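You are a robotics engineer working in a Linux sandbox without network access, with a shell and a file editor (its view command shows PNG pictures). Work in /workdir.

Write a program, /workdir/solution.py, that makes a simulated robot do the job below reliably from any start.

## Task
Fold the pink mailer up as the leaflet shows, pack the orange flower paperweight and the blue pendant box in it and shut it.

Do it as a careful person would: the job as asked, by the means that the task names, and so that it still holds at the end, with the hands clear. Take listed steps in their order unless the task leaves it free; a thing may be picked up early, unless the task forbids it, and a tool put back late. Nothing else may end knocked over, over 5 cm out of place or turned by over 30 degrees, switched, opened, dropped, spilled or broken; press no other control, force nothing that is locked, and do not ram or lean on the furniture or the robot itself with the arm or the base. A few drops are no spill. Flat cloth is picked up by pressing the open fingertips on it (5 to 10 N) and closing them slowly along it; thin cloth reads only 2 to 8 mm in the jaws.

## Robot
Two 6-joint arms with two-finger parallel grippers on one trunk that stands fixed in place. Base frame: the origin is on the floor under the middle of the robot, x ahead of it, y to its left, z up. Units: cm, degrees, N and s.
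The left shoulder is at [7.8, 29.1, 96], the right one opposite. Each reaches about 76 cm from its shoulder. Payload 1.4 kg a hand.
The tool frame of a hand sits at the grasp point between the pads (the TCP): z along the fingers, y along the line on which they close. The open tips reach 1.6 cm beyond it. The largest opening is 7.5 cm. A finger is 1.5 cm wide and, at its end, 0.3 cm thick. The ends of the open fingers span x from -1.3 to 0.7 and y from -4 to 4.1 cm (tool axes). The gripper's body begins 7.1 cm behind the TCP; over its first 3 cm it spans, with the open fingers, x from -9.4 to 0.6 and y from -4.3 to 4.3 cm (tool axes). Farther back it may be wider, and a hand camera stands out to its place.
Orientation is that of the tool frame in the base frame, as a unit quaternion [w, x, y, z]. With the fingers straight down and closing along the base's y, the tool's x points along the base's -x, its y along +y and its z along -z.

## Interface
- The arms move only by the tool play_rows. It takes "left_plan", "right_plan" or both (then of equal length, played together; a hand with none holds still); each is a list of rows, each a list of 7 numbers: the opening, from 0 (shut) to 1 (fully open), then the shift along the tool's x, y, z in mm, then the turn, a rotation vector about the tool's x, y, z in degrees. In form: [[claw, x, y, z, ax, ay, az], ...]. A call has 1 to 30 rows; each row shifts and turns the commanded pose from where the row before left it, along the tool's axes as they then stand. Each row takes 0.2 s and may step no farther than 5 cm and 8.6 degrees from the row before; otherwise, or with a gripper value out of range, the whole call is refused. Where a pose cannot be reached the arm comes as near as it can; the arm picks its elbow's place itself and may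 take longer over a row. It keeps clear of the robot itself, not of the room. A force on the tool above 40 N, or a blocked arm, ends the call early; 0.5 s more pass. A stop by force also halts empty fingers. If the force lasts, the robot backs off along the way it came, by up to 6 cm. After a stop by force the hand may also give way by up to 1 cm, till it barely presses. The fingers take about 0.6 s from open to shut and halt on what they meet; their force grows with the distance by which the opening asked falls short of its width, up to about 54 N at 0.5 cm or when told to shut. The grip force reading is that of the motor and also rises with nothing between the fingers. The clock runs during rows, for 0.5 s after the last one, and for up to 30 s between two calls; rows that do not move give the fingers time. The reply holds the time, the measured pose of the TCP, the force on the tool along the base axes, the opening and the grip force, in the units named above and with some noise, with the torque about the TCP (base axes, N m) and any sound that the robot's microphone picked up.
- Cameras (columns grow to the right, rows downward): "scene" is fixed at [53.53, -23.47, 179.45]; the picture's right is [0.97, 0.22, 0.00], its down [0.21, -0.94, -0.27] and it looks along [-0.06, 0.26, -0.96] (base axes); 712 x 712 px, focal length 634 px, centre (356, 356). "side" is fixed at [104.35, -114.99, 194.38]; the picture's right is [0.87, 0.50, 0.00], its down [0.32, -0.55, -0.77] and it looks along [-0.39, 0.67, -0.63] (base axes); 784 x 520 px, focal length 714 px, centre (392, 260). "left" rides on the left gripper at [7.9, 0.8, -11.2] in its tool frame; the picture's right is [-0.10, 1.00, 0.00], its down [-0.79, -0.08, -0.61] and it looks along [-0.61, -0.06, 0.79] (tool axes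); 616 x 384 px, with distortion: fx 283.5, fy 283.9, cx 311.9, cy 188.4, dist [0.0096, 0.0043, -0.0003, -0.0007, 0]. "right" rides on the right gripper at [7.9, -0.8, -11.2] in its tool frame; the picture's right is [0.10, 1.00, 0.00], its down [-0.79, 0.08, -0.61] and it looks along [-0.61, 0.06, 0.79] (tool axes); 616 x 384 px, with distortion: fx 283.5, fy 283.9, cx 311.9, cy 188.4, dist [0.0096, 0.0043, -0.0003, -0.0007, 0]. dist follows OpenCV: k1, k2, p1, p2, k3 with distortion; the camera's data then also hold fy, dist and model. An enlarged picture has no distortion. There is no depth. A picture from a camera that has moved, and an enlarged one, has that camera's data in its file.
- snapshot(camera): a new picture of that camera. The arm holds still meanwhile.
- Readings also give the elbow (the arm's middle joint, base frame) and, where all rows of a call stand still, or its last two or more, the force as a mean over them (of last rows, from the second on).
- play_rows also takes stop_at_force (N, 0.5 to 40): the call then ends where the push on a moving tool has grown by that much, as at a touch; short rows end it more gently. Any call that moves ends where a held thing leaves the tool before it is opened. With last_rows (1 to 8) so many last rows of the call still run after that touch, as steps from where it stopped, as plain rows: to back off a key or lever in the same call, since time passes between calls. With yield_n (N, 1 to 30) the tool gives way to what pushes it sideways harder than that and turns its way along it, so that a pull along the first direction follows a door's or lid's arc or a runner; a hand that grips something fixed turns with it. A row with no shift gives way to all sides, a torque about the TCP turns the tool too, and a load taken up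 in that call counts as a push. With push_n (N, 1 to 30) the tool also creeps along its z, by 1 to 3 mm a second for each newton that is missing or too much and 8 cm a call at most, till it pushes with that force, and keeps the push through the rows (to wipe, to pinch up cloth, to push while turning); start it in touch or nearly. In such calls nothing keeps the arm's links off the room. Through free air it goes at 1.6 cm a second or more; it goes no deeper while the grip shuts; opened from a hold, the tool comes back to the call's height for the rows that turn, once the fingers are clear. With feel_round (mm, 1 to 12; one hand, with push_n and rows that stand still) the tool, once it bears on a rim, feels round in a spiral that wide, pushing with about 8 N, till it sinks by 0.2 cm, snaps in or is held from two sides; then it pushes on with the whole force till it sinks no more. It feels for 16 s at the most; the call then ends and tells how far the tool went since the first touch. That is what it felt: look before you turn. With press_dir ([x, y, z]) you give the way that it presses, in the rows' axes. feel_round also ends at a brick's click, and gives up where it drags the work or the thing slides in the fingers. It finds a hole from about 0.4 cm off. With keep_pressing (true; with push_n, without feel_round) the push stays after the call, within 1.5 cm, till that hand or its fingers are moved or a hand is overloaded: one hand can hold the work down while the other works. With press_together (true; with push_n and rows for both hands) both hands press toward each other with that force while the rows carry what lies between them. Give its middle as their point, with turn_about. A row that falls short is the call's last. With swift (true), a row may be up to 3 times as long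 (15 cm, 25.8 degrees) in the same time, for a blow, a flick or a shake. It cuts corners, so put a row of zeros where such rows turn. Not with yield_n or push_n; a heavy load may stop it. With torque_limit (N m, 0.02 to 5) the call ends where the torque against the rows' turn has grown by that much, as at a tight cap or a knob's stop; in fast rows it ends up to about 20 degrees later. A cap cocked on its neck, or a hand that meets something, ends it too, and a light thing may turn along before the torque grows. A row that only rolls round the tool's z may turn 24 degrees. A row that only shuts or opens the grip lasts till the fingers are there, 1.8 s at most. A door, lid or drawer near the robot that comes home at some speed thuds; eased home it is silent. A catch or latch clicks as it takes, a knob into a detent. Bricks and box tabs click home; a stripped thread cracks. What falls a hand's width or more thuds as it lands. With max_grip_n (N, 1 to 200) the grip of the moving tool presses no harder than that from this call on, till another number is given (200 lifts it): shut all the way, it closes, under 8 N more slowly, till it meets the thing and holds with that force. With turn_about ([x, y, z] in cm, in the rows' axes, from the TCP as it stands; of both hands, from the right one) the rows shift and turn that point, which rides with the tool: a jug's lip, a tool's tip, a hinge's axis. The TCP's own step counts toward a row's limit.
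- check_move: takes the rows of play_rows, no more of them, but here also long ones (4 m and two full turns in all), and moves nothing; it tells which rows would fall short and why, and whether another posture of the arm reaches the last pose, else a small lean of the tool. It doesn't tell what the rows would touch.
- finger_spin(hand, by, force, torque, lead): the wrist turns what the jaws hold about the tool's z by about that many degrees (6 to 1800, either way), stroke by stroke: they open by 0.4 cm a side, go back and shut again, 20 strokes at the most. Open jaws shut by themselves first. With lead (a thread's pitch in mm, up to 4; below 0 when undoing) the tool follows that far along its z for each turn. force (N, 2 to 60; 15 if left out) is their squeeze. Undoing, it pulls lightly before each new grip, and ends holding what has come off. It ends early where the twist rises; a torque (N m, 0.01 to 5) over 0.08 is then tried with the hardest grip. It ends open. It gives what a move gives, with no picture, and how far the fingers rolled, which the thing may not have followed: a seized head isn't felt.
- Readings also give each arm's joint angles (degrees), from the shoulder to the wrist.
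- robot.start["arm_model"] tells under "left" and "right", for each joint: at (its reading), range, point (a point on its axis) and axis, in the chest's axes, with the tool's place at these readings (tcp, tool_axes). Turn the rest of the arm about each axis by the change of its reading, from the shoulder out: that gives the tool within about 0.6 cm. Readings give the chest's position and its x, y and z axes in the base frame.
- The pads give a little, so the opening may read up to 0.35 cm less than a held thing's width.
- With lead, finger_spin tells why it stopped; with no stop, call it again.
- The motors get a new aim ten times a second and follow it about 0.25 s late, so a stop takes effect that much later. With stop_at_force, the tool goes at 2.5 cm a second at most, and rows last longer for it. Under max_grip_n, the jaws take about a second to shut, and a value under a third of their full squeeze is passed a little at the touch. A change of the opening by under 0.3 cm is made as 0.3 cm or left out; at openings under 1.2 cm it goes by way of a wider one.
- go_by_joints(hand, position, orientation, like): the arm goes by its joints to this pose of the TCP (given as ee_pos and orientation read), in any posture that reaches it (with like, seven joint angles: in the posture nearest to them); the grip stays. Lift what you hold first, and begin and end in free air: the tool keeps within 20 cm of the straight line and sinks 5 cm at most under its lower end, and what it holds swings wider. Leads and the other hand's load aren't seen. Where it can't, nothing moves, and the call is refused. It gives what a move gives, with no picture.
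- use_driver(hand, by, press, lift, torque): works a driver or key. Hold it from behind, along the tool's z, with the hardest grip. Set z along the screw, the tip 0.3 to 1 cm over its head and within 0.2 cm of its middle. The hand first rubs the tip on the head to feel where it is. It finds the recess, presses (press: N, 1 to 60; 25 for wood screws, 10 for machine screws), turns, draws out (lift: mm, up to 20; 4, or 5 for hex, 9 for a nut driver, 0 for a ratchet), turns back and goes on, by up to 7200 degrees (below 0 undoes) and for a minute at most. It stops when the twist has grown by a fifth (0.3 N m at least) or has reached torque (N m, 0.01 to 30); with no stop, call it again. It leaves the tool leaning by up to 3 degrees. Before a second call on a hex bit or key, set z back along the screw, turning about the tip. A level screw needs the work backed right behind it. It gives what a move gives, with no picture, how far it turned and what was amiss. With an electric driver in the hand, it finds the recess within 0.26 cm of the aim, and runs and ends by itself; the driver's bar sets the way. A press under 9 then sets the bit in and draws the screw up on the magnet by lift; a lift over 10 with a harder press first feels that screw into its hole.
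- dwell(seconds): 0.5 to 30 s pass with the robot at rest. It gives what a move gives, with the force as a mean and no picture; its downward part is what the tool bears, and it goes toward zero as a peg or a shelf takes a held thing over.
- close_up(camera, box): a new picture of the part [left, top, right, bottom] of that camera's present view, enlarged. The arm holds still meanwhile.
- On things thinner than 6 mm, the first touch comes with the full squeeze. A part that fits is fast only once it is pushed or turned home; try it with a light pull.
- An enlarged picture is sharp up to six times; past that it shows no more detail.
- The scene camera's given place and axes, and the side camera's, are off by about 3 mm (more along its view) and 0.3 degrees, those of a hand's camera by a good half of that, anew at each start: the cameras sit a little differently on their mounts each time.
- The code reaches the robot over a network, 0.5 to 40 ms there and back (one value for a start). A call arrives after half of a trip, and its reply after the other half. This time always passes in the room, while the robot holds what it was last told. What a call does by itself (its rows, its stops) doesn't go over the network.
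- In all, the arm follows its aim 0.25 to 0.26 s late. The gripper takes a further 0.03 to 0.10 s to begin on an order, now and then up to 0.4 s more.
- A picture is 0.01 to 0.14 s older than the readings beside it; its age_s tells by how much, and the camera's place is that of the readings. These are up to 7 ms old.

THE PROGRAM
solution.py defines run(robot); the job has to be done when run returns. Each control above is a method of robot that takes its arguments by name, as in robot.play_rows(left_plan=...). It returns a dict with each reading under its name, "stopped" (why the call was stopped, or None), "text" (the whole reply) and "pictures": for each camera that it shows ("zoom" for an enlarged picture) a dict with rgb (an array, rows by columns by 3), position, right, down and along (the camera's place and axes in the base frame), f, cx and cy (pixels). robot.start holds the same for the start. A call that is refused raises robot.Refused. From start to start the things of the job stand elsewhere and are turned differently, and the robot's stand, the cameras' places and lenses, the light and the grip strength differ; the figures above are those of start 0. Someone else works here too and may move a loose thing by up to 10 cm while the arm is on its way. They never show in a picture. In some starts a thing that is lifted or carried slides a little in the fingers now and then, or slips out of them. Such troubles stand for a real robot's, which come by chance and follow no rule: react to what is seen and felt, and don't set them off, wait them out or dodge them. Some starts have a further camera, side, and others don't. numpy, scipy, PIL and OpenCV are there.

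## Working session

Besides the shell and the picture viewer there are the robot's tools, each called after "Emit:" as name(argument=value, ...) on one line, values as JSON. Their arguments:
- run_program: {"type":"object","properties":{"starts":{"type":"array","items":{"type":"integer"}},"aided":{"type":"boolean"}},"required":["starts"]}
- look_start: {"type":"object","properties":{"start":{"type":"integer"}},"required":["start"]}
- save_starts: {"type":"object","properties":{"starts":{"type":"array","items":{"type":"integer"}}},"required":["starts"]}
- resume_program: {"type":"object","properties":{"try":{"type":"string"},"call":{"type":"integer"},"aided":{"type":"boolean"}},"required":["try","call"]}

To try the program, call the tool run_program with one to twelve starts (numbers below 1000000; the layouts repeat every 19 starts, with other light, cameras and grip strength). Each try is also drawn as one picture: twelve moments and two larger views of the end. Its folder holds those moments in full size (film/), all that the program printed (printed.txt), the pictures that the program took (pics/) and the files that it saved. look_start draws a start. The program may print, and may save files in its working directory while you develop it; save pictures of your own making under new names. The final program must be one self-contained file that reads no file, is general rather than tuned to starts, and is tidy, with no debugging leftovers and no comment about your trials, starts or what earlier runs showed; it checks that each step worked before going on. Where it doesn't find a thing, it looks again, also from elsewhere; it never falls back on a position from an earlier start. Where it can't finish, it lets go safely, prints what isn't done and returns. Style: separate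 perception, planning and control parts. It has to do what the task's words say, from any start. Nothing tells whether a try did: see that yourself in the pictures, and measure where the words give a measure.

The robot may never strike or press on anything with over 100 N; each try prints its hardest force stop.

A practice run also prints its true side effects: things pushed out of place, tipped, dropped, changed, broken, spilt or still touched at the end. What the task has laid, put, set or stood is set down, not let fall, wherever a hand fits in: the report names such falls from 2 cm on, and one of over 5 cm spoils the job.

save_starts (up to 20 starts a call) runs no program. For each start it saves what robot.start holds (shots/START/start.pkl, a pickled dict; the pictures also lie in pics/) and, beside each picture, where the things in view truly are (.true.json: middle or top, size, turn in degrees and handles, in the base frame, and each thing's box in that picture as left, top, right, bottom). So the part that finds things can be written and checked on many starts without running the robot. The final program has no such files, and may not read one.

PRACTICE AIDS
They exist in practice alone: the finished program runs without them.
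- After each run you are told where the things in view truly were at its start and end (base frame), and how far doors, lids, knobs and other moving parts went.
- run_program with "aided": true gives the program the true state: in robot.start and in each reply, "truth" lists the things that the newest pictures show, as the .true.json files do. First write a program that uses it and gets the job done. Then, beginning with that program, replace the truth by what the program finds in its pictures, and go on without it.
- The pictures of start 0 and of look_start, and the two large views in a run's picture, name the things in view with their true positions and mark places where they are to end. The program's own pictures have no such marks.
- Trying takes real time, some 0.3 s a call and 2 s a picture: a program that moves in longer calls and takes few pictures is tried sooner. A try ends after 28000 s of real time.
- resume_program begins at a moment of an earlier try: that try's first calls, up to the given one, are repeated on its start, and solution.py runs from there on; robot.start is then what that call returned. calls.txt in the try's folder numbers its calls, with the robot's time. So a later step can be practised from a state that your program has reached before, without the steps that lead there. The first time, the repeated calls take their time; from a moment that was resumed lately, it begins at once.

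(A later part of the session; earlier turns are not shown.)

```bash
cd /workdir && cat src/e_steps.py
```

```text
# ============================================================================ planning: ways to touch and hold

FRONT, BACK, LID, TUCK = "front wall", "back wall", "lid", "tuck flap"
BOTH_FINGERS = np.r_[FINGER_BALLS, FINGER_BALLS * [1, -1, 1, 1]]


def angle_between(a, b):
    return np.degrees(np.arccos(np.clip((a * b).sum(-1), -1, 1)))


def beyond(x, limit, width):
    return (np.maximum(x - limit, 0) / width) ** 2


def rise(R, way):
    """The angle by which a hand, from its tips to its wrist, runs along a way."""
    return 90 - angle_between(-R[..., 2], way)


def whichever(R):
    return np.zeros(len(R))


def upright(width):
    return lambda R: (angle_between(-R[..., 2], Z) / width) ** 2


def with_jaws(closing, pointing):
    """Both attitudes in which the jaws close along one way and point along another."""
    return np.array([np.c_[np.cross(y, pointing), y, pointing] for y in (closing, -closing)])


def swung(attitudes, axis, angles):
    return (turn(axis, np.array(angles))[:, None] @ attitudes).reshape(-1, 3, 3)


def on_face(point, normal, gap=0.0):
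    return lambda R: point + normal * (gap + tip_reach(R, normal))[..., None]


def outward(panel):
    """+1 for a panel of the right side, -1 for one of the left."""
    return 1 if panel.startswith("right") else -1


def side_flap(side):
    return side + " outer wall", side + " wall top", side + " inner wall"


def pushing(mailer, panel, u, v, also=()):
    """The station at which shut fingertips push on a panel's outer face."""
    origin, axes = mailer.frames()[panel]
    point, normal, sides = mailer.on(panel, u, v), -axes[:, 2], PANEL_SIDES[panel]

    def stand_off(R):
        local = (point + BOTH_FINGERS[:, :3] @ transpose(R) - origin) @ axes
        beside = np.maximum((local[..., :2] @ sides[:, :2].T + sides[:, 2]).max(-1), 0)
        bulge = BOTH_FINGERS[:, 3] ** 2 - beside**2
        return np.maximum(tip_reach(R, normal), np.where(bulge > 0, np.sqrt(np.abs(bulge)) + local[..., 2], -9).max(-1))

    def liking(R):
        return ((stand_off(R) - tip_reach(R, normal)) / 0.9) ** 2 + beyond(-rise(R, normal), -8, 25) + upright(55)(R)

    place = lambda R: point + normal * (CARD / 2 + stand_off(R))[..., None]
    return Station(place, liking, mailer=mailer, touching=(panel, *also))


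def paddling(mailer, panel, u, v, slant, leans):
    """Like pushing, with the fingers at a slant to the panel: below 0 they lie across its free edge."""
    station, axes = pushing(mailer, panel, u, v), mailer.frames()[panel][1]
    out, normal = axes @ PANELS[panel][2], -axes[:, 2]
    crease = np.cross(out, normal)
    along = swung(with_jaws(normal, -out), out, range(0, 180, 30))
    spread = np.array([-8, 0, 8]) if slant < 0 else np.arange(-36, 37, 12)
    station.attitudes = swung(swung(along, normal, leans), crease, slant + spread)
    station.liking = lambda R: ((rise(R, normal) - slant) / (8 if slant < 0 else 25)) ** 2 + upright(130)(R)
    station.steady = 0.5
    return station


def round_the_edge(first, panel):
    """Stations that lead from beyond a panel's free edge to behind it."""
    axes = first.mailer.frames()[panel][1]
    behind, past = -1.1 * axes[:, 2], 2.5 * axes @ PANELS[panel][2]
    station = lambda shift, back, touching: Station(
        lambda R: first.place(R) + shift - back * R[..., 2], first.liking, mailer=first.mailer, touching=touching, steady=20, attitudes=first.attitudes)
    return [station(behind + past, 3, ()), station(behind + past, 0, ()), station(behind, 0, (panel,))]


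def under_the_edge(mailer, panel, spots, liking, attitudes=None):
    """Stations that slide shut fingertips along the table under a raised edge."""
    return [Station(on_face(mailer.at(u, v), Z, height), liking, touching=(panel,), steady=20, attitudes=attitudes)
            for (u, v), height in zip(spots, (2.5, 0.15, 0.15))]


class Hold:
    """A way for the helping hand to keep the mailer in place: it presses with a force, or pinches."""

    def __init__(self, stations, attitudes=None, press=3.0, pinch=0.0, thickness=CARD):
        self.stations, self.attitudes, self.press, self.pinch, self.thickness = stations, attitudes, press, pinch, thickness


def pressing_base(mailer, spots, states):
    holds = []
    for u, v in spots:
        above = Station(on_face(mailer.at(u, v, 2.5), Z, CARD), upright(38), touching=("base",))
        down = [Station(on_face(mailer.at(u, v), Z, CARD), upright(70), mailer=state, touching=("base",), steady=30) for state in states]
        holds.append(Hold([above, *down], press=19))
    return holds


def pinching(mailer, panel, spots, states, pointing=None, also=()):
    normal = mailer.facing(panel)
    pointing = -mailer.frames()[panel][1] @ PANELS[panel][2] if pointing is None else pointing
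    attitudes = swung(with_jaws(normal, pointing), normal, range(-60, 61, 10))
    holds, touching = [], (panel, *also)
    for spot in spots:
        point = mailer.on(panel, *spot)
        stations = [Station(lambda R, point=point: point - 4.5 * R[..., 2], upright(45), 3, mailer, touching),
                    Station(point, whichever, 3, mailer, touching, steady=30)]
        stations += [Station(point, whichever, CARD, state, touching, steady=30) for state in states]
        holds.append(Hold(stations, attitudes, pinch=25))
    return holds


def pinching_side(mailer, side, states):
    """The holds that pinch a finished side wall from above."""
    across, touching, holds = mailer.way(1, 0), (*side_flap(side), side + " front ear", side + " back ear"), []
    attitudes = swung(with_jaws(across, -Z), across, range(-30, 61, 5))
    for v in (-1.5, 1):
        point = mailer.at(outward(side) * 8.45, v, 3.2)
        stations = [Station(lambda R, point=point: point - 4.5 * R[..., 2], upright(60), 3.5, mailer, touching),
                    Station(point, whichever, 3.5, mailer, touching, steady=30)]
        stations += [Station(point, whichever, 1, state, touching, steady=30) for state in states]
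        holds.append(Hold(stations, attitudes, press=8, pinch=15, thickness=1))
    return holds


class Plan:
    """The poses of the working hand for one step, and of the helping hand if there is one."""

    def __init__(self, cost, hand, poses, hold=None, hold_poses=None):
        self.cost, self.hand, self.poses, self.hold, self.hold_poses = cost, hand, poses, hold, hold_poses


RESTING = {hand: arm_balls(hand, REST, 0) for hand in SIDE}


def plan_alone(scene, hand, stations, attitudes=None):
    cost, poses, _ = Course(scene, hand, stations, attitudes).best(RESTING[OTHER[hand]], REST)
    return Plan(cost, hand, poses)


def plan_with_help(scene, hand, stations, holds, attitudes=None):
    work = Course(scene, hand, stations, attitudes)
    cost, poses, free = work.best()
    plans = [Plan(cost + 300, hand, poses)]
    for rank, hold in enumerate(holds):
        if cost + rank + 3 < min(plan.cost for plan in plans):
            helper = Course(scene, OTHER[hand], hold.stations, hold.attitudes)
            balls = helper.best(free[::max(1, len(free) // 4)], REST)[2]
            work_cost, poses, balls = work.best(balls[-1], REST)
            hold_cost, hold_poses, _ = helper.best(balls, REST)
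            plans.append(Plan(work_cost + hold_cost + rank, hand, poses, hold, hold_poses))
    return cheapest(plans)


def cheapest(plans):
    return min(plans, key=lambda plan: plan.cost)


# ============================================================================ planning: the steps

SPRING_BACK = 0.6  # the share of a fold that stays
STRADDLE_GAP = 7.4
PROPPED = 85  # the back wall's angle at which its ear fits under a side wall's top, and its wing is clear of it
FREE_EDGES = {FRONT: [(3, -10.37), (-3, -10.37)], "inner wall": [(19.88, -2.4), (19.88, 2.4)], "back ear": [(13.22, 7.3)]}


def plan_lift_edge(scene, panel, roll):
    """One fingertip stands behind a flat panel's crease, the other at its edge; the hand then rolls over the first."""
    mailer = scene.mailer
    out = mailer.axes @ PANELS[panel][2]
    along = np.cross(out, Z)
    attitudes = swung(with_jaws(out, -Z), out, range(-30, 31, 6))
    plans = []
    for u, v in FREE_EDGES[panel.replace("left ", "").replace("right ", "")]:
        foot = mailer.at(u * PANELS[panel][2][0] or u, v, CARD) - out * (STRADDLE_GAP - 0.5)

        def place(height, foot=foot):
            return lambda R: foot + R[..., 1] * np.sign(R[..., 1] @ out)[..., None] * STRADDLE_GAP / 2 + Z * (height + 0.55 * np.abs(R[..., 2, :1]))

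        stations = [Station(place(height), lambda R: (R[..., 2, 0] / 0.3) ** 2, STRADDLE_GAP, touching=tuple(PANELS), steady=60, turned=turn(along, angle))
                    for height, angle in ((2.5, -2.5), (0, -2.5), (0, roll / 2), (0, roll), (3, roll))]
        for hand in SIDE:
            plans.append(plan_alone(scene, hand, stations, attitudes))
            plans[-1].foot, plans[-1].along = foot, along
    return cheapest(plans)


def fold_angles(start, top, step):
    return np.linspace(start, top, int(np.ceil((top - start) / step)) + 1)


def as_sweep(plan, mailer, panel, angles, force):
    """Marks a plan as one whose last poses push a panel through these angles, with about that force."""
    plan.panel, plan.angles, plan.force = panel, angles, force
    plan.ways = [mailer.folded({panel: angle}).facing(panel) for angle in angles]
    return plan


def plan_front_wall(scene, top):
    mailer = scene.mailer
    out, start = mailer.way(0, -1), mailer.folds[FRONT]
    angles = np.r_[fold_angles(start + 10, 125, 23), fold_angles(125, top, 12)[1:]]
    low = lambda R: beyond(-rise(R, out), -38, 5) + upright(60)(R) + (R[..., 0] @ out / 0.4) ** 2
    plans = []
    for hand, s in SIDE.items():
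        u, stations = -2.7 * s, []
        for angle in angles:
            state = mailer.folded({FRONT: angle})
            normal = -state.facing(FRONT)
            way, least = (out, 14) if angle < 100 else (normal, 12)
            liking = low if angle < 35 else lambda R, way=way, least=least: beyond(-rise(R, way), -least, 8) + upright(50)(R)
            seen = state.folded({FRONT: angle + 25}) if angle < 100 else state
            stations.append(Station(on_face(state.on(FRONT, u, -9.3), normal, CARD / 2), liking, mailer=seen, touching=(FRONT,)))
        entry = under_the_edge(mailer, FRONT, [(u, -12.5), (u, -11.8), (u, -9.3)], low)
        if start > 40:
            entry = round_the_edge(pushing(mailer, FRONT, u, -9.3), FRONT)
        holds = pressing_base(mailer, [(s * a, 2.5) for a in (1, 3, 5)], [mailer, mailer.folded({FRONT: top})])
        plans.append(plan_with_help(scene, hand, entry + stations, holds))
    return as_sweep(cheapest(plans), mailer, FRONT, angles, 4.5)


def about_back_crease(mailer, angle):
    return turn(mailer.way(1, 0), angle - mailer.folds[BACK])


def plan_back_wall(scene, ear, top):
    """The open jaws slide onto an ear that is a little raised, and turn the wall up by it."""
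    mailer, s, slant = scene.mailer, outward(ear), 48
    held, wall = mailer.folded({ear: slant}), mailer.frames()[BACK][1]
    gap = np.clip((4.73 * sin(min(mailer.folds[ear], slant)) + 0.8) / cos(slant), 2.6, 4.5)
    depth = (0.2 + gap / 2 * cos(slant)) / sin(slant)
    grip = lambda state: state.on(ear, s * (EAR_U + depth), 7.4)
    normal, touching, out = held.facing(ear), (ear, BACK), wall @ [s, 0, 0]
    attitudes = swung(with_jaws(normal, -held.frames()[ear][1] @ [s, 0, 0]), normal, range(-50, 51, 5))
    stations = [Station(grip(held) + 4.3 * out + 2.5 * wall[:, 2], whichever, gap, touching=touching),
                Station(grip(held) + 3.9 * out, whichever, gap, touching=touching, steady=50),
                Station(grip(held), whichever, gap, held, touching, steady=50)]
    states = [held.folded({BACK: angle}) for angle in fold_angles(mailer.folds[BACK], top, 16)[1:]]
    stations += [Station(grip(state), upright(120), CARD, state, touching, steady=50, turned=about_back_crease(mailer, state.folds[BACK])) for state in states]
    holds = pressing_base(mailer, [(-s * u, 0) for u in (1, 3.5, 6)], [mailer, states[-1]])
    return plan_with_help(scene, ear.split()[0], stations, holds, attitudes)


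def plan_ear(scene, ear, top):
    mailer, s, is_front = scene.mailer, outward(ear), "front" in ear
    if is_front:  # the ear would jam on the base if its wall tipped inward
        mailer = mailer.folded({FRONT: 86})
        holds = pinching(mailer, FRONT, [(-s * u, -8.2) for u in (3, 5.5)], [mailer])
    else:
        holds = pressing_base(mailer, [(-s * u, 0) for u in (2, 4, 6)], [mailer])
    angles = np.r_[mailer.folds[ear], fold_angles(mailer.folds[ear] + 10, top, 27)]
    wall = mailer.folds[PANELS[ear][0]]
    first = np.clip((0.8 + 1.9 * cos(wall)) / max(sin(wall), 0.1), 2.4, 3.6)
    height = lambda angle: (-1 if is_front else 1) * (HALF_DEPTH + np.interp(angle, [0, 60, 150], [first, 2.4, 1.6]))
    stations = [pushing(mailer.folded({ear: angle}), ear, s * 12.0, height(angle)) for angle in angles]
    plan = plan_with_help(scene, ear.split()[0], round_the_edge(stations[0], ear) + stations[1:], holds)
    return as_sweep(plan, mailer, ear, angles[1:], 1)


def propping(mailer, ear, states):
    """The hold that pinches a folded back ear and turns the back wall upright by it."""
    mailer, s, start = mailer.folded({ear: 90}), outward(ear), mailer.folds[BACK]
    grip = lambda angle: mailer.folded({BACK: angle}).on(ear, s * 11.1, 7.6)
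    touching, across = (ear, ear.replace("back", "front")), mailer.way(1, 0)
    stations = [Station(lambda R: grip(start) - 4.5 * R[..., 2], whichever, 3, mailer, touching), Station(grip(start), whichever, 3, mailer, touching, steady=50)]
    steps = [(angle, force, mailer.folded({BACK: angle})) for angle, force in zip(np.linspace(start, PROPPED, 4)[1:], (6, 11, 13))]
    for angle, force, state in steps + [(PROPPED, 13, state) for state in states]:
        stations.append(Station(grip(angle), whichever, CARD, state, touching, -force * Z, 50, about_back_crease(mailer, angle)))
    return Hold(stations, swung(with_jaws(across, -Z), across, range(-20, 31, 4)), press=2, pinch=28)


def crease_top_stations(mailer, side):
    """Shut fingers raise a side flap from under its edge, and end lying across the top of its outer wall."""
    s, (outer, top, inner), v = outward(side), side_flap(side), -1
    out = mailer.way(s, 0)
    touching = (outer, top, inner, side + " front ear", side + " back ear")
    leaning = lambda lean: swung(swung(with_jaws(out, -Z), np.cross(Z, out), [lean]), Z, range(-36, 37, 6))
    liking = lambda R: (R[..., 0] @ out / 0.4) ** 2
    station = lambda place, lean, state: Station(place, liking, 0, state, touching, steady=3, attitudes=leaning(lean))
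    stations = [station(mailer.at(s * u, v, height), 42, mailer) for u, height in ((21.3, 2.7), (21, 0.35), (18.4, 0.35))]
    for folds, reach, lean in (((12, 8, 36), 2.8, 45), ((32, 8, 38), 2.7, 55), ((55, 8, 36), 2.6, 65), ((78, 7, 33), 2.6, 75), ((90, 10, 45), 2.4, 80), ((90, 12, 58), 2.2, 83)):
        state = mailer.folded(dict(zip((outer, top, inner), folds)))
        stations.append(station(on_face(state.on(inner, s * (INNER_U + reach), v), -state.facing(inner), CARD / 2), lean, state))
    stations.append(station(mailer.at(s * 7.1, v, 6.6), 83, mailer.folded({outer: 90, top: 17, inner: 75})))
    stations.append(station(mailer.at(s * 6.8, v, 5.9), 80, mailer.folded({outer: 90, top: 90, inner: 40})))
    return stations


def roll_stations(mailer, side):
    """Open jaws take a creased side flap between them, stand its outer wall up and swing its inner wall down."""
    s, (outer, top, inner) = outward(side), side_flap(side)
    out = mailer.way(s, 0)
    touching = (outer, top, inner, side + " front ear", side + " back ear")
    forward_leans = swung(with_jaws(out, -Z), mailer.way(1, 0), range(0, 45, 3))
    inward = lambda tilt: Z * sin(tilt) - out * cos(tilt)

    def station(place, tilt, gap, state, load):
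        attitudes = swung(forward_leans, np.cross(Z, out), [tilt])
        return Station(place, lambda R: (R[..., 2, 0] / 0.9) ** 2, gap, state, touching, load, 3, attitudes=attitudes)

    stations, start = [], mailer.folds[outer]
    for angle, reach, spare, force in ((start, 7.5, 0.9, 0), (start, 3.8, 0.8, 0), (start / 2 + 45, 3.8, 0, 2), (90, 3.7, 0, 3.5)):
        state = mailer.folded({outer: angle})
        outer_tip = state.on(outer, s * (WALL_U + reach), 0, -CARD / 2 - spare)
        stations.append(station(outer_tip + inward(38) * FULL_GAP / 2, 38, FULL_GAP, state, force * state.facing(outer)))
    for swing, reach, tilt in ((88, 3.8, 32), (115, 3.7, 20), (135, 3.6, 10), (150, 3.5, 4), (163, 3.4, 0)):
        state = mailer.folded({outer: 90, top: 0.55 * swing, inner: 0.45 * swing})
        inner_tip = state.on(inner, s * (INNER_U + reach), 0, -CARD)
        gap = (WALL_U + CARD / 2 - (inner_tip - mailer.origin) @ out) / cos(tilt)
        stations.append(station(inner_tip - inward(tilt) * gap / 2, tilt, gap, state, -3 * out - 1.5 * Z))
    return stations + [station(mailer.at(s * 8.4, 0, 2.4), -5, 1.5, mailer.folded({outer: 90, top: 80, inner: 100}), -1.5 * out)]


def plan_side(scene, side):
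    """Creases a side flap's top unless that is done, and rolls the flap in."""
    outer, top, inner = side_flap(side)
    s, mailer = outward(side), scene.mailer
    standing = mailer.folded({BACK: PROPPED + 2})
    first = crease_top_stations(standing, side) if mailer.folds[top] < 30 else []
    second = roll_stations(standing.folded({outer: 52, top: 55, inner: 36}) if first else standing, side)
    second[0].steady = 0
    states = [station.mailer for station in second[3:8:2]]
    if mailer.folds[OTHER[side] + " outer wall"] < 80:
        holds = [propping(mailer, OTHER[side] + " back ear", states)]
    else:
        holds = pinching_side(mailer, OTHER[side], states)
    plan = plan_with_help(scene, side, first + second, holds)
    plan.creasing, plan.rolling, last = plan.poses[:len(first)], plan.poses[len(first):-1], plan.poses[-1]
    plan.rocking = [Pose(last.tip - mailer.way(s * shift, 0), turn(mailer.way(0, s), tilt) @ last.R, 0, last.load) for shift, tilt in ((0, 7), (0.4, -7))]
    return plan


def paddle_stroke(start, top):
    """(fold, distance of the fingertips from the crease, slant) along a stroke that folds a short flap."""
    angles = np.r_[start, fold_angles(start + 15, top, 20)]
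    return zip(angles, np.interp(angles, [50, 95], [2.6, 3.4]), np.interp(angles, [45, 70, 100, 170], [-10, 2, 25, 45]))


def plan_tuck_flap(scene, top):
    mailer, plans = scene.mailer, []
    for hand in SIDE:
        s, wing = outward(hand), OTHER[hand] + " lid wing"
        stations = [paddling(mailer.folded({TUCK: angle}), TUCK, 0, TUCK_V + reach, slant, range(-40, 41, 10))
                    for angle, reach, slant in paddle_stroke(mailer.folds[TUCK], top)]
        holds = pinching(mailer, LID, [(-s * 5.0, 15.2)], [stations[0].mailer, stations[-1].mailer], mailer.way(s, 0), (wing,))
        holds[0].press, holds[0].pinch = 10, 45
        plans.append(plan_with_help(scene, hand, round_the_edge(stations[0], TUCK) + stations[1:], holds))
    return as_sweep(cheapest(plans), mailer, TUCK, np.array([station.mailer.folds[TUCK] for station in stations[1:]]), 4)


def plan_wing(scene, wing, top):
    mailer, s, start = scene.mailer, outward(wing), scene.mailer.folds[wing]
    giving = lambda angle: mailer.folded({wing: angle, LID: mailer.folds[LID] + 7 * cos(angle) * (angle > start)})
    stations = [paddling(giving(angle), wing, s * (WING_U + reach), LID_V + 4.1, slant, s * np.arange(0, 25 if slant < 0 else 61, 8))
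                for angle, reach, slant in paddle_stroke(start, top)]
    holds = pinching(mailer, FRONT, [(-s * u, -8.2) for u in (3, 5.5)], [mailer])
    plan = plan_with_help(scene, wing.split()[0], round_the_edge(stations[0], wing) + stations[1:], holds)
    return as_sweep(plan, mailer, wing, np.array([station.mailer.folds[wing] for station in stations[1:]]), 2.5)


def plan_shift(scene, goal):
    """One hand takes the mailer to another place by its front wall."""
    mailer = scene.mailer
    states = [Mailer(mailer.origin + t * (goal.origin - mailer.origin), mailer.yaw + t * wrap(goal.yaw - mailer.yaw), mailer.folds) for t in (1 / 3, 2 / 3, 1)]
    plans = []
    for u in (-3, 3):
        hold = pinching(mailer, FRONT, [(u, -8.3)], [])[0]
        stations = hold.stations + [Station(state.on(FRONT, u, -8.3), whichever, CARD, state, (FRONT,), steady=30, turned=turn(Z, state.yaw - mailer.yaw)) for state in states]
        plans += [plan_alone(scene, hand, stations, hold.attitudes) for hand in SIDE]
    return cheapest(plans)
```

```bash
cd /workdir && cat src/d_ctrl.py src/f_skills.py
```

```text
# ============================================================================ control


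class Arm:
    """Turns aims into rows, making up for the joints' offsets, friction and give."""

    def __init__(self, hand, reading):
        self.hand, self.offset, self.rub = hand, np.zeros(6), np.zeros(6)
        self.read(reading)
        self.restart(self.gap)

    def read(self, reading):
        R = Rotation.from_quat(np.roll(reading[self.hand + "_orientation"], -1)).as_matrix()
        self.read_pose = reading[self.hand + "_ee_pos"] + R @ TIP, R
        self.read_joints = inverse(self.hand, *self.read_pose)[0]
        self.gap = reading[self.hand + "_finger_gap"]
        self.grip = reading[self.hand + "_gripper_force"]
        self.force = np.array(reading[self.hand + "_ft_force"])

    def restart(self, gap):
        """The command has become the measured pose."""
        self.command = self.read_pose
        self.aim = Pose(*self.pose, gap)

    @property
    def joints(self):
        return self.read_joints + self.offset

    @property
    def pose(self):
        return forward(self.hand, self.joints)

    @property
    def tip(self):
        return self.pose[0]

    @property
    def aim_joints(self):
        return inverse(self.hand, self.aim.tip, self.aim.R)[0]

    def balls(self):
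        return arm_balls(self.hand, self.aim_joints, self.aim.gap)

    def rows_to_joints(self, q, gap):
        tip, R = forward(self.hand, q)
        rows = []
        while True:
            now, axes = self.command
            shift = axes.T @ ((tip - R @ TIP) - (now - axes @ TIP))
            twist = rot_log(axes.T @ R)
            share = 1 / max(np.linalg.norm(shift) / 4.95, np.linalg.norm(twist) / 8.5, 1)
            turned = axes @ rot_exp(twist * share)
            self.command = now - axes @ TIP + axes @ shift * share + turned @ TIP, turned
            rows.append([float(x) for x in (np.clip(gap / FULL_GAP, 0, 1), *shift * share * 10, *twist * share)])
            if share == 1:
                return rows

    def deflection(self, pose):
        """Joint angles of a pose, and by how much its load bends the joints."""
        q = inverse(self.hand, pose.tip, pose.R)[0]
        torque = jacobian(self.hand, q).T @ np.r_[np.degrees(pose.load[:3]), pose.load[3:]] / 100
        return q, np.degrees(torque / JOINT_STIFFNESS)

    def compliance(self):
        """The fingertips' give, in cm for a newton."""
        J = np.degrees(jacobian(self.hand, self.aim_joints)[:3])
        return J @ (J / JOINT_STIFFNESS).T / 100

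    def rows_to(self, pose):
        (q, bend), (q_before, bend_before) = self.deflection(pose), self.deflection(self.aim)
        self.rub = np.clip(self.rub + (q - q_before + 0.3 * (bend - bend_before)) / 0.12, -1, 1)
        self.aim = pose
        return self.rows_to_joints(q - self.offset + JOINT_FRICTION * self.rub + bend, pose.gap)

    def rows_along(self, poses, step=3.0, swing=6.0):
        rows = []
        for pose in poses:
            a = self.aim
            twist = rot_log(a.R.T @ pose.R)
            count = max(np.linalg.norm(pose.tip - a.tip) / step, np.linalg.norm(twist) / swing, np.linalg.norm((pose.load - a.load)[:3]) / 4, 1)
            for t in np.linspace(0, 1, int(np.ceil(count - 1e-6)) + 1)[1:]:
                rows += self.rows_to(a.toward(pose, t))
        return rows

    def rows_through(self, postures, gap):
        rows = []
        for q in postures:
            start = self.aim_joints
            tips, R = forward(self.hand, np.linspace(start, q, 9))
            travel = np.linalg.norm(np.diff(tips, axis=0), axis=1).max() / 4.2
            swing = np.linalg.norm(rot_log(transpose(R[:-1]) @ R[1:]), axis=1).max() / 7.6
            for between in np.linspace(start, q, int(8 * max(travel, swing)) + 2)[1:]:
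                rows += self.rows_to(Pose(*forward(self.hand, between), gap))
        return rows

    def rows_to_trim(self):
        """A nudge that takes each joint the last bit through its friction."""
        error = self.aim_joints - self.joints
        command, way = inverse(self.hand, *self.command)[0], np.sign(error)
        held = np.maximum((command - self.read_joints) * way, 0.7 * JOINT_FRICTION)
        off = np.abs(error) > [0.08, 0.1, 0.1, 0.2, 0.2, 0.5]
        self.rub = np.where(off, way, self.rub)
        return self.rows_to_joints(np.where(off, self.read_joints + error + way * held, command), self.aim.gap)


class Body:
    """Both arms, and the calls that move them."""

    def __init__(self, robot):
        self.robot, self.heard = robot, ""
        self.arms = {hand: Arm(hand, robot.start) for hand in SIDE}

    def note(self, reading):
        self.heard += "".join(line for line in reading["text"].splitlines() if line.startswith("heard"))
        for arm in self.arms.values():
            if arm.hand + "_ee_pos" in reading:
                arm.read(reading)
        return reading

    def play(self, plans, **options):
        """Plays rows; tells whether they ran to their end."""
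        count = max(map(len, plans.values()))
        plans = {hand: rows + [[rows[-1][0], 0, 0, 0, 0, 0, 0]] * (count - len(rows)) for hand, rows in plans.items()}
        for first in range(0, count, 30):
            reply = self.note(self.robot.play_rows(**{hand + "_plan": rows[first:first + 30] for hand, rows in plans.items()}, **options))
            if reply["stopped"] or "out of reach" in reply["text"]:
                for hand in plans:
                    self.arms[hand].restart(self.arms[hand].aim.gap)
                return False
        return True

    def move(self, hand, poses, step=3.0, swing=6.0, **options):
        return self.play({hand: self.arms[hand].rows_along(poses, step, swing)}, **options)

    def trim(self, hand, tolerance=0.12, tries=2):
        arm = self.arms[hand]
        for _ in range(tries):
            if np.linalg.norm(arm.tip - arm.aim.tip) > tolerance:
                self.play({hand: arm.rows_to_trim()})

    def travel(self, scene, hand, pose):
        """Takes a hand through free air to a pose."""
        arm = self.arms[hand]
        goal = inverse(hand, pose.tip, pose.R)[0]
        way = plan_transit(scene, hand, arm.aim_joints, goal, max(pose.gap, min(arm.gap, 3)), self.arms[OTHER[hand]].balls())
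        return self.play({hand: arm.rows_through(way, pose.gap)})

    def rest(self, scene, hand):
        return self.travel(scene, hand, Pose(*forward(hand, REST), self.arms[hand].aim.gap))

    def wait(self, seconds):
        self.note(self.robot.dwell(seconds=seconds))


# ============================================================================ control: skills


DEBUG = True


class Hands(Body):
    """Carries out plans."""

    def __init__(self, robot):
        super().__init__(robot)
        self.helper, self.pinching = None, False

    def take_hold(self, scene, plan):
        hand, hold, poses = OTHER[plan.hand], plan.hold, plan.hold_poses
        self.travel(scene, hand, poses[0])
        self.move(hand, poses[1:2], step=1.2)
        if hold.pinch:
            self.move(hand, [poses[1].but(gap=0)] * 3, max_grip_n=hold.pinch)
            if not 0.05 < self.arms[hand].gap < hold.thickness + 0.5:
                raise Stuck("the helping hand missed the card")
        turning = [pose.but(gap=0) for pose in poses[2:5] if pose.load.any()]
        self.move(hand, [poses[1].but(gap=0, load=-hold.press * Z), *turning], step=0.6, swing=3)
        self.helper, self.pinching = hand, bool(hold.pinch)

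    def let_go(self, hand, gap=3.0, back=4.5):
        """Unloads a hand, opens it if it grips, and draws it back."""
        arm = self.arms[hand]
        pose = arm.aim.but(load=NO_LOAD)
        self.helper = None if hand == self.helper else self.helper
        if arm.gap > 0.12 and arm.grip > 3 and gap:
            self.move(hand, [pose] + [pose.but(gap=gap)] * 3, max_grip_n=200)
            pose = pose.but(gap=gap)
        self.move(hand, [pose, pose.but(-back * pose.R[:, 2])], step=1.5)

    def work(self, hand, poses, step=1.0, swing=4.0, share=1.0, **options):
        """Moves the working hand while the helping one takes up its sideways push."""
        if not self.helper:
            return self.move(hand, poses, step, swing, **options)
        arm, helper = self.arms[hand], self.arms[self.helper]
        held = helper.aim
        for attempt in (poses, poses[-1:]):
            rows, helper_rows = [], []
            for pose in attempt:
                part = arm.rows_along([pose], step, swing)
                push = -share * pose.load[:3] * [1, 1, 0]
                twist = np.cross(pose.tip - held.tip, push) * self.pinching
                loads = np.linspace(helper.aim.load, np.r_[push[:2], held.load[2], twist], len(part) + 1)[1:]
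                rows += part
                helper_rows += [row for load in loads for row in helper.rows_to(held.but(load=load))]
            if self.play({hand: rows, self.helper: helper_rows}, **options):
                return True
        return False

    def steer(self, hand, poses, most, tolerance=0.3, tries=2, step=1.0):
        """Leads the fingertips through poses, pushing harder, up to a limit, where they lag behind."""
        arm, extra = self.arms[hand], np.zeros(3)
        for pose in poses:
            for _ in range(tries + 2 * (pose is poses[-1])):
                load = pose.load[:3] + extra
                load *= min(1, most / max(np.linalg.norm(load), 1e-6))
                self.work(hand, [pose.but(load=load)], step)
                lag = pose.tip - arm.tip
                extra = load - pose.load[:3] + 0.7 * np.linalg.solve(arm.compliance() + 0.08 * np.eye(3), lag)
                if np.linalg.norm(lag) < tolerance:
                    break

    def push_along(self, hand, poses, ways, force, lead=5):
        """Pushes the fingertips along a path, aiming just ahead of them, and harder where they stall."""
        arm, path = self.arms[hand], finely([pose.but(load=way) for pose, way in zip(poses, ways)], 0.25)
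        tips, last = np.array([pose.tip for pose in path]), len(path) - 1
        at, push, aside, stalls = 0, force, np.zeros(3), 0
        while at < last - 1 and stalls < 6:
            aim = min(at + lead, last)
            way = unit(path[at].load[:3])
            self.work(hand, [path[aim].but(load=push * way + aside)], step=1.3, swing=6)
            now = at + np.linalg.norm(tips[at:aim + 8] - arm.tip, axis=1).argmin()
            off, tangent = tips[now] - arm.tip, unit(tips[min(now + 2, last)] - tips[max(now - 2, 0)])
            aside = 0.8 * aside + 0.6 * np.linalg.solve(arm.compliance() + 0.08 * np.eye(3), off - tangent * (off @ tangent))
            push = np.clip(push + 2.2 * (0.8 - min((now - at) / (aim - at), 1.3)), 0, 2 * force + 7)
            stalls = 0 if now > at + 1 else stalls + 1
            at = now
            if DEBUG: print('   push', at, last, round(push, 1), aside, off)
        return at >= last - 3

    def lift_edge(self, scene, plan, roll, press=26, grip=20):
        hand, low = plan.hand, plan.poses[1]
        down = -press * Z

        def rolled(angle, share=1.0):
            T = turn(plan.along, angle)
            tip = plan.foot + T @ (low.tip - plan.foot)
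            return Pose(tip, T @ low.R, 0, np.r_[down, share * np.cross(plan.foot - tip, down)])

        self.travel(scene, hand, plan.poses[0])
        self.move(hand, [low.but(0.4 * Z), low.but(0.4 * Z)], step=1)
        self.trim(hand)
        self.move(hand, [low.but(load=-4 * Z), low.but(load=down)], step=1)
        self.move(hand, [low.but(gap=0, load=down)] * 3, max_grip_n=grip)
        self.move(hand, [rolled(0, share) for share in (0.3, 0.6, 0.8, 1)] + [rolled(angle) for angle in np.arange(2.5, roll + 2.6, 2.5)])
        self.wait(3)
        last = self.arms[hand].aim.but(gap=FULL_GAP)
        self.move(hand, [last] * 3, max_grip_n=200)
        self.move(hand, [last.but(load=NO_LOAD), plan.poses[-1].but(gap=FULL_GAP)], step=1.5)

    def sweep(self, scene, plan):
        """Folds a panel well past its place and holds it there, so that it springs back to its place."""
        hand, entry = plan.hand, len(plan.poses) - len(plan.angles)
        self.take_hold(scene, plan)
        self.travel(scene, hand, plan.poses[0])
        self.move(hand, plan.poses[1:entry], step=0.9)
        self.push_along(hand, plan.poses[entry - 1:], plan.ways[:1] + plan.ways, plan.force)
        self.wait(10)
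        clear = np.abs(plan.angles - (SPRING_BACK * plan.angles[-1] - 22)).argmin()
        back = plan.poses[entry + clear:-1][::-1]
        self.work(hand, [*back, back[-1].but(-0.5 * plan.ways[clear] - 5 * back[-1].R[:, 2])], step=1.5)
        self.let_go(self.helper)

    def turn_by_ear(self, scene, plan):
        hand, poses = plan.hand, plan.poses
        self.take_hold(scene, plan)
        self.travel(scene, hand, poses[0])
        self.move(hand, poses[1:3], step=0.9)
        self.move(hand, [poses[2].but(gap=0)] * 3, max_grip_n=28)
        if self.arms[hand].gap > 0.05:
            self.work(hand, [pose.but(gap=0) for pose in poses[3:]], step=0.6, swing=3)
            self.wait(10)
            self.work(hand, [pose.but(gap=0) for pose in poses[-2:-4:-1]], step=0.6, swing=3)
        self.let_go(hand, poses[0].gap)
        self.let_go(self.helper)

    def crease_top(self, scene, plan):
        hand, poses = plan.hand, plan.creasing
        inward = -scene.mailer.way(outward(hand), 0)
        self.travel(scene, hand, poses[0])
        self.move(hand, poses[1:3], step=1)
        self.steer(hand, poses[3:-1], 5)
        presses = [poses[-2].but(load=side * inward - down * Z) for down, side in ((6, 3), (12, 6), (18, 9), (24, 10), (28, 8))]
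        self.work(hand, [pose for press in presses for pose in (press, press)] + [poses[-1].but(load=3 * inward - 26 * Z)], share=0.7)
        self.wait(10)
        last = poses[-1]
        self.work(hand, [last, last.but(2 * Z), last.but(3 * Z - 4 * last.R[:, 2])])

    def roll_in(self, scene, plan):
        """Rolls a creased side flap in and rocks the jaws on it; tells whether its tab clicked home."""
        hand, arm = plan.hand, self.arms[plan.hand]
        self.travel(scene, hand, plan.rolling[0])
        self.trim(hand)
        self.steer(hand, plan.rolling[1:], 6, step=0.6)
        self.heard = ""
        level, tilted = plan.rocking
        for grip in (12, 15, 19):
            self.work(hand, [tilted.but(gap=arm.gap + 0.6)] * 2, swing=3, max_grip_n=200)
            self.work(hand, [tilted] * 3, max_grip_n=grip)
            for _ in range(2):  # one stroke lifts the tab over the base, the other sinks it into its slot
                self.work(hand, [level.but((arm.tip - level.tip) * Z + 0.2 * Z, load=level.load + np.r_[3 * Z, 0, 0, 0])] * 2, swing=2)
                self.work(hand, [tilted.but(load=tilted.load - np.r_[1.5 * Z, 0, 0, 0])] * 2, swing=2)
                if "click" in self.heard:
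                    break
            if "click" in self.heard:
                break
        self.work(hand, [level.but(load=NO_LOAD)], swing=2)
        self.let_go(hand)
        return "click" in self.heard

    def shift(self, scene, plan):
        hand, poses = plan.hand, plan.poses
        self.travel(scene, hand, poses[0])
        self.move(hand, poses[1:2], step=1.5)
        self.move(hand, [poses[1].but(gap=0)] * 3, max_grip_n=20)
        if self.arms[hand].gap > 0.05:
            self.move(hand, [pose.but(gap=0) for pose in poses[2:]], step=2, swing=5)
        self.let_go(hand)
```

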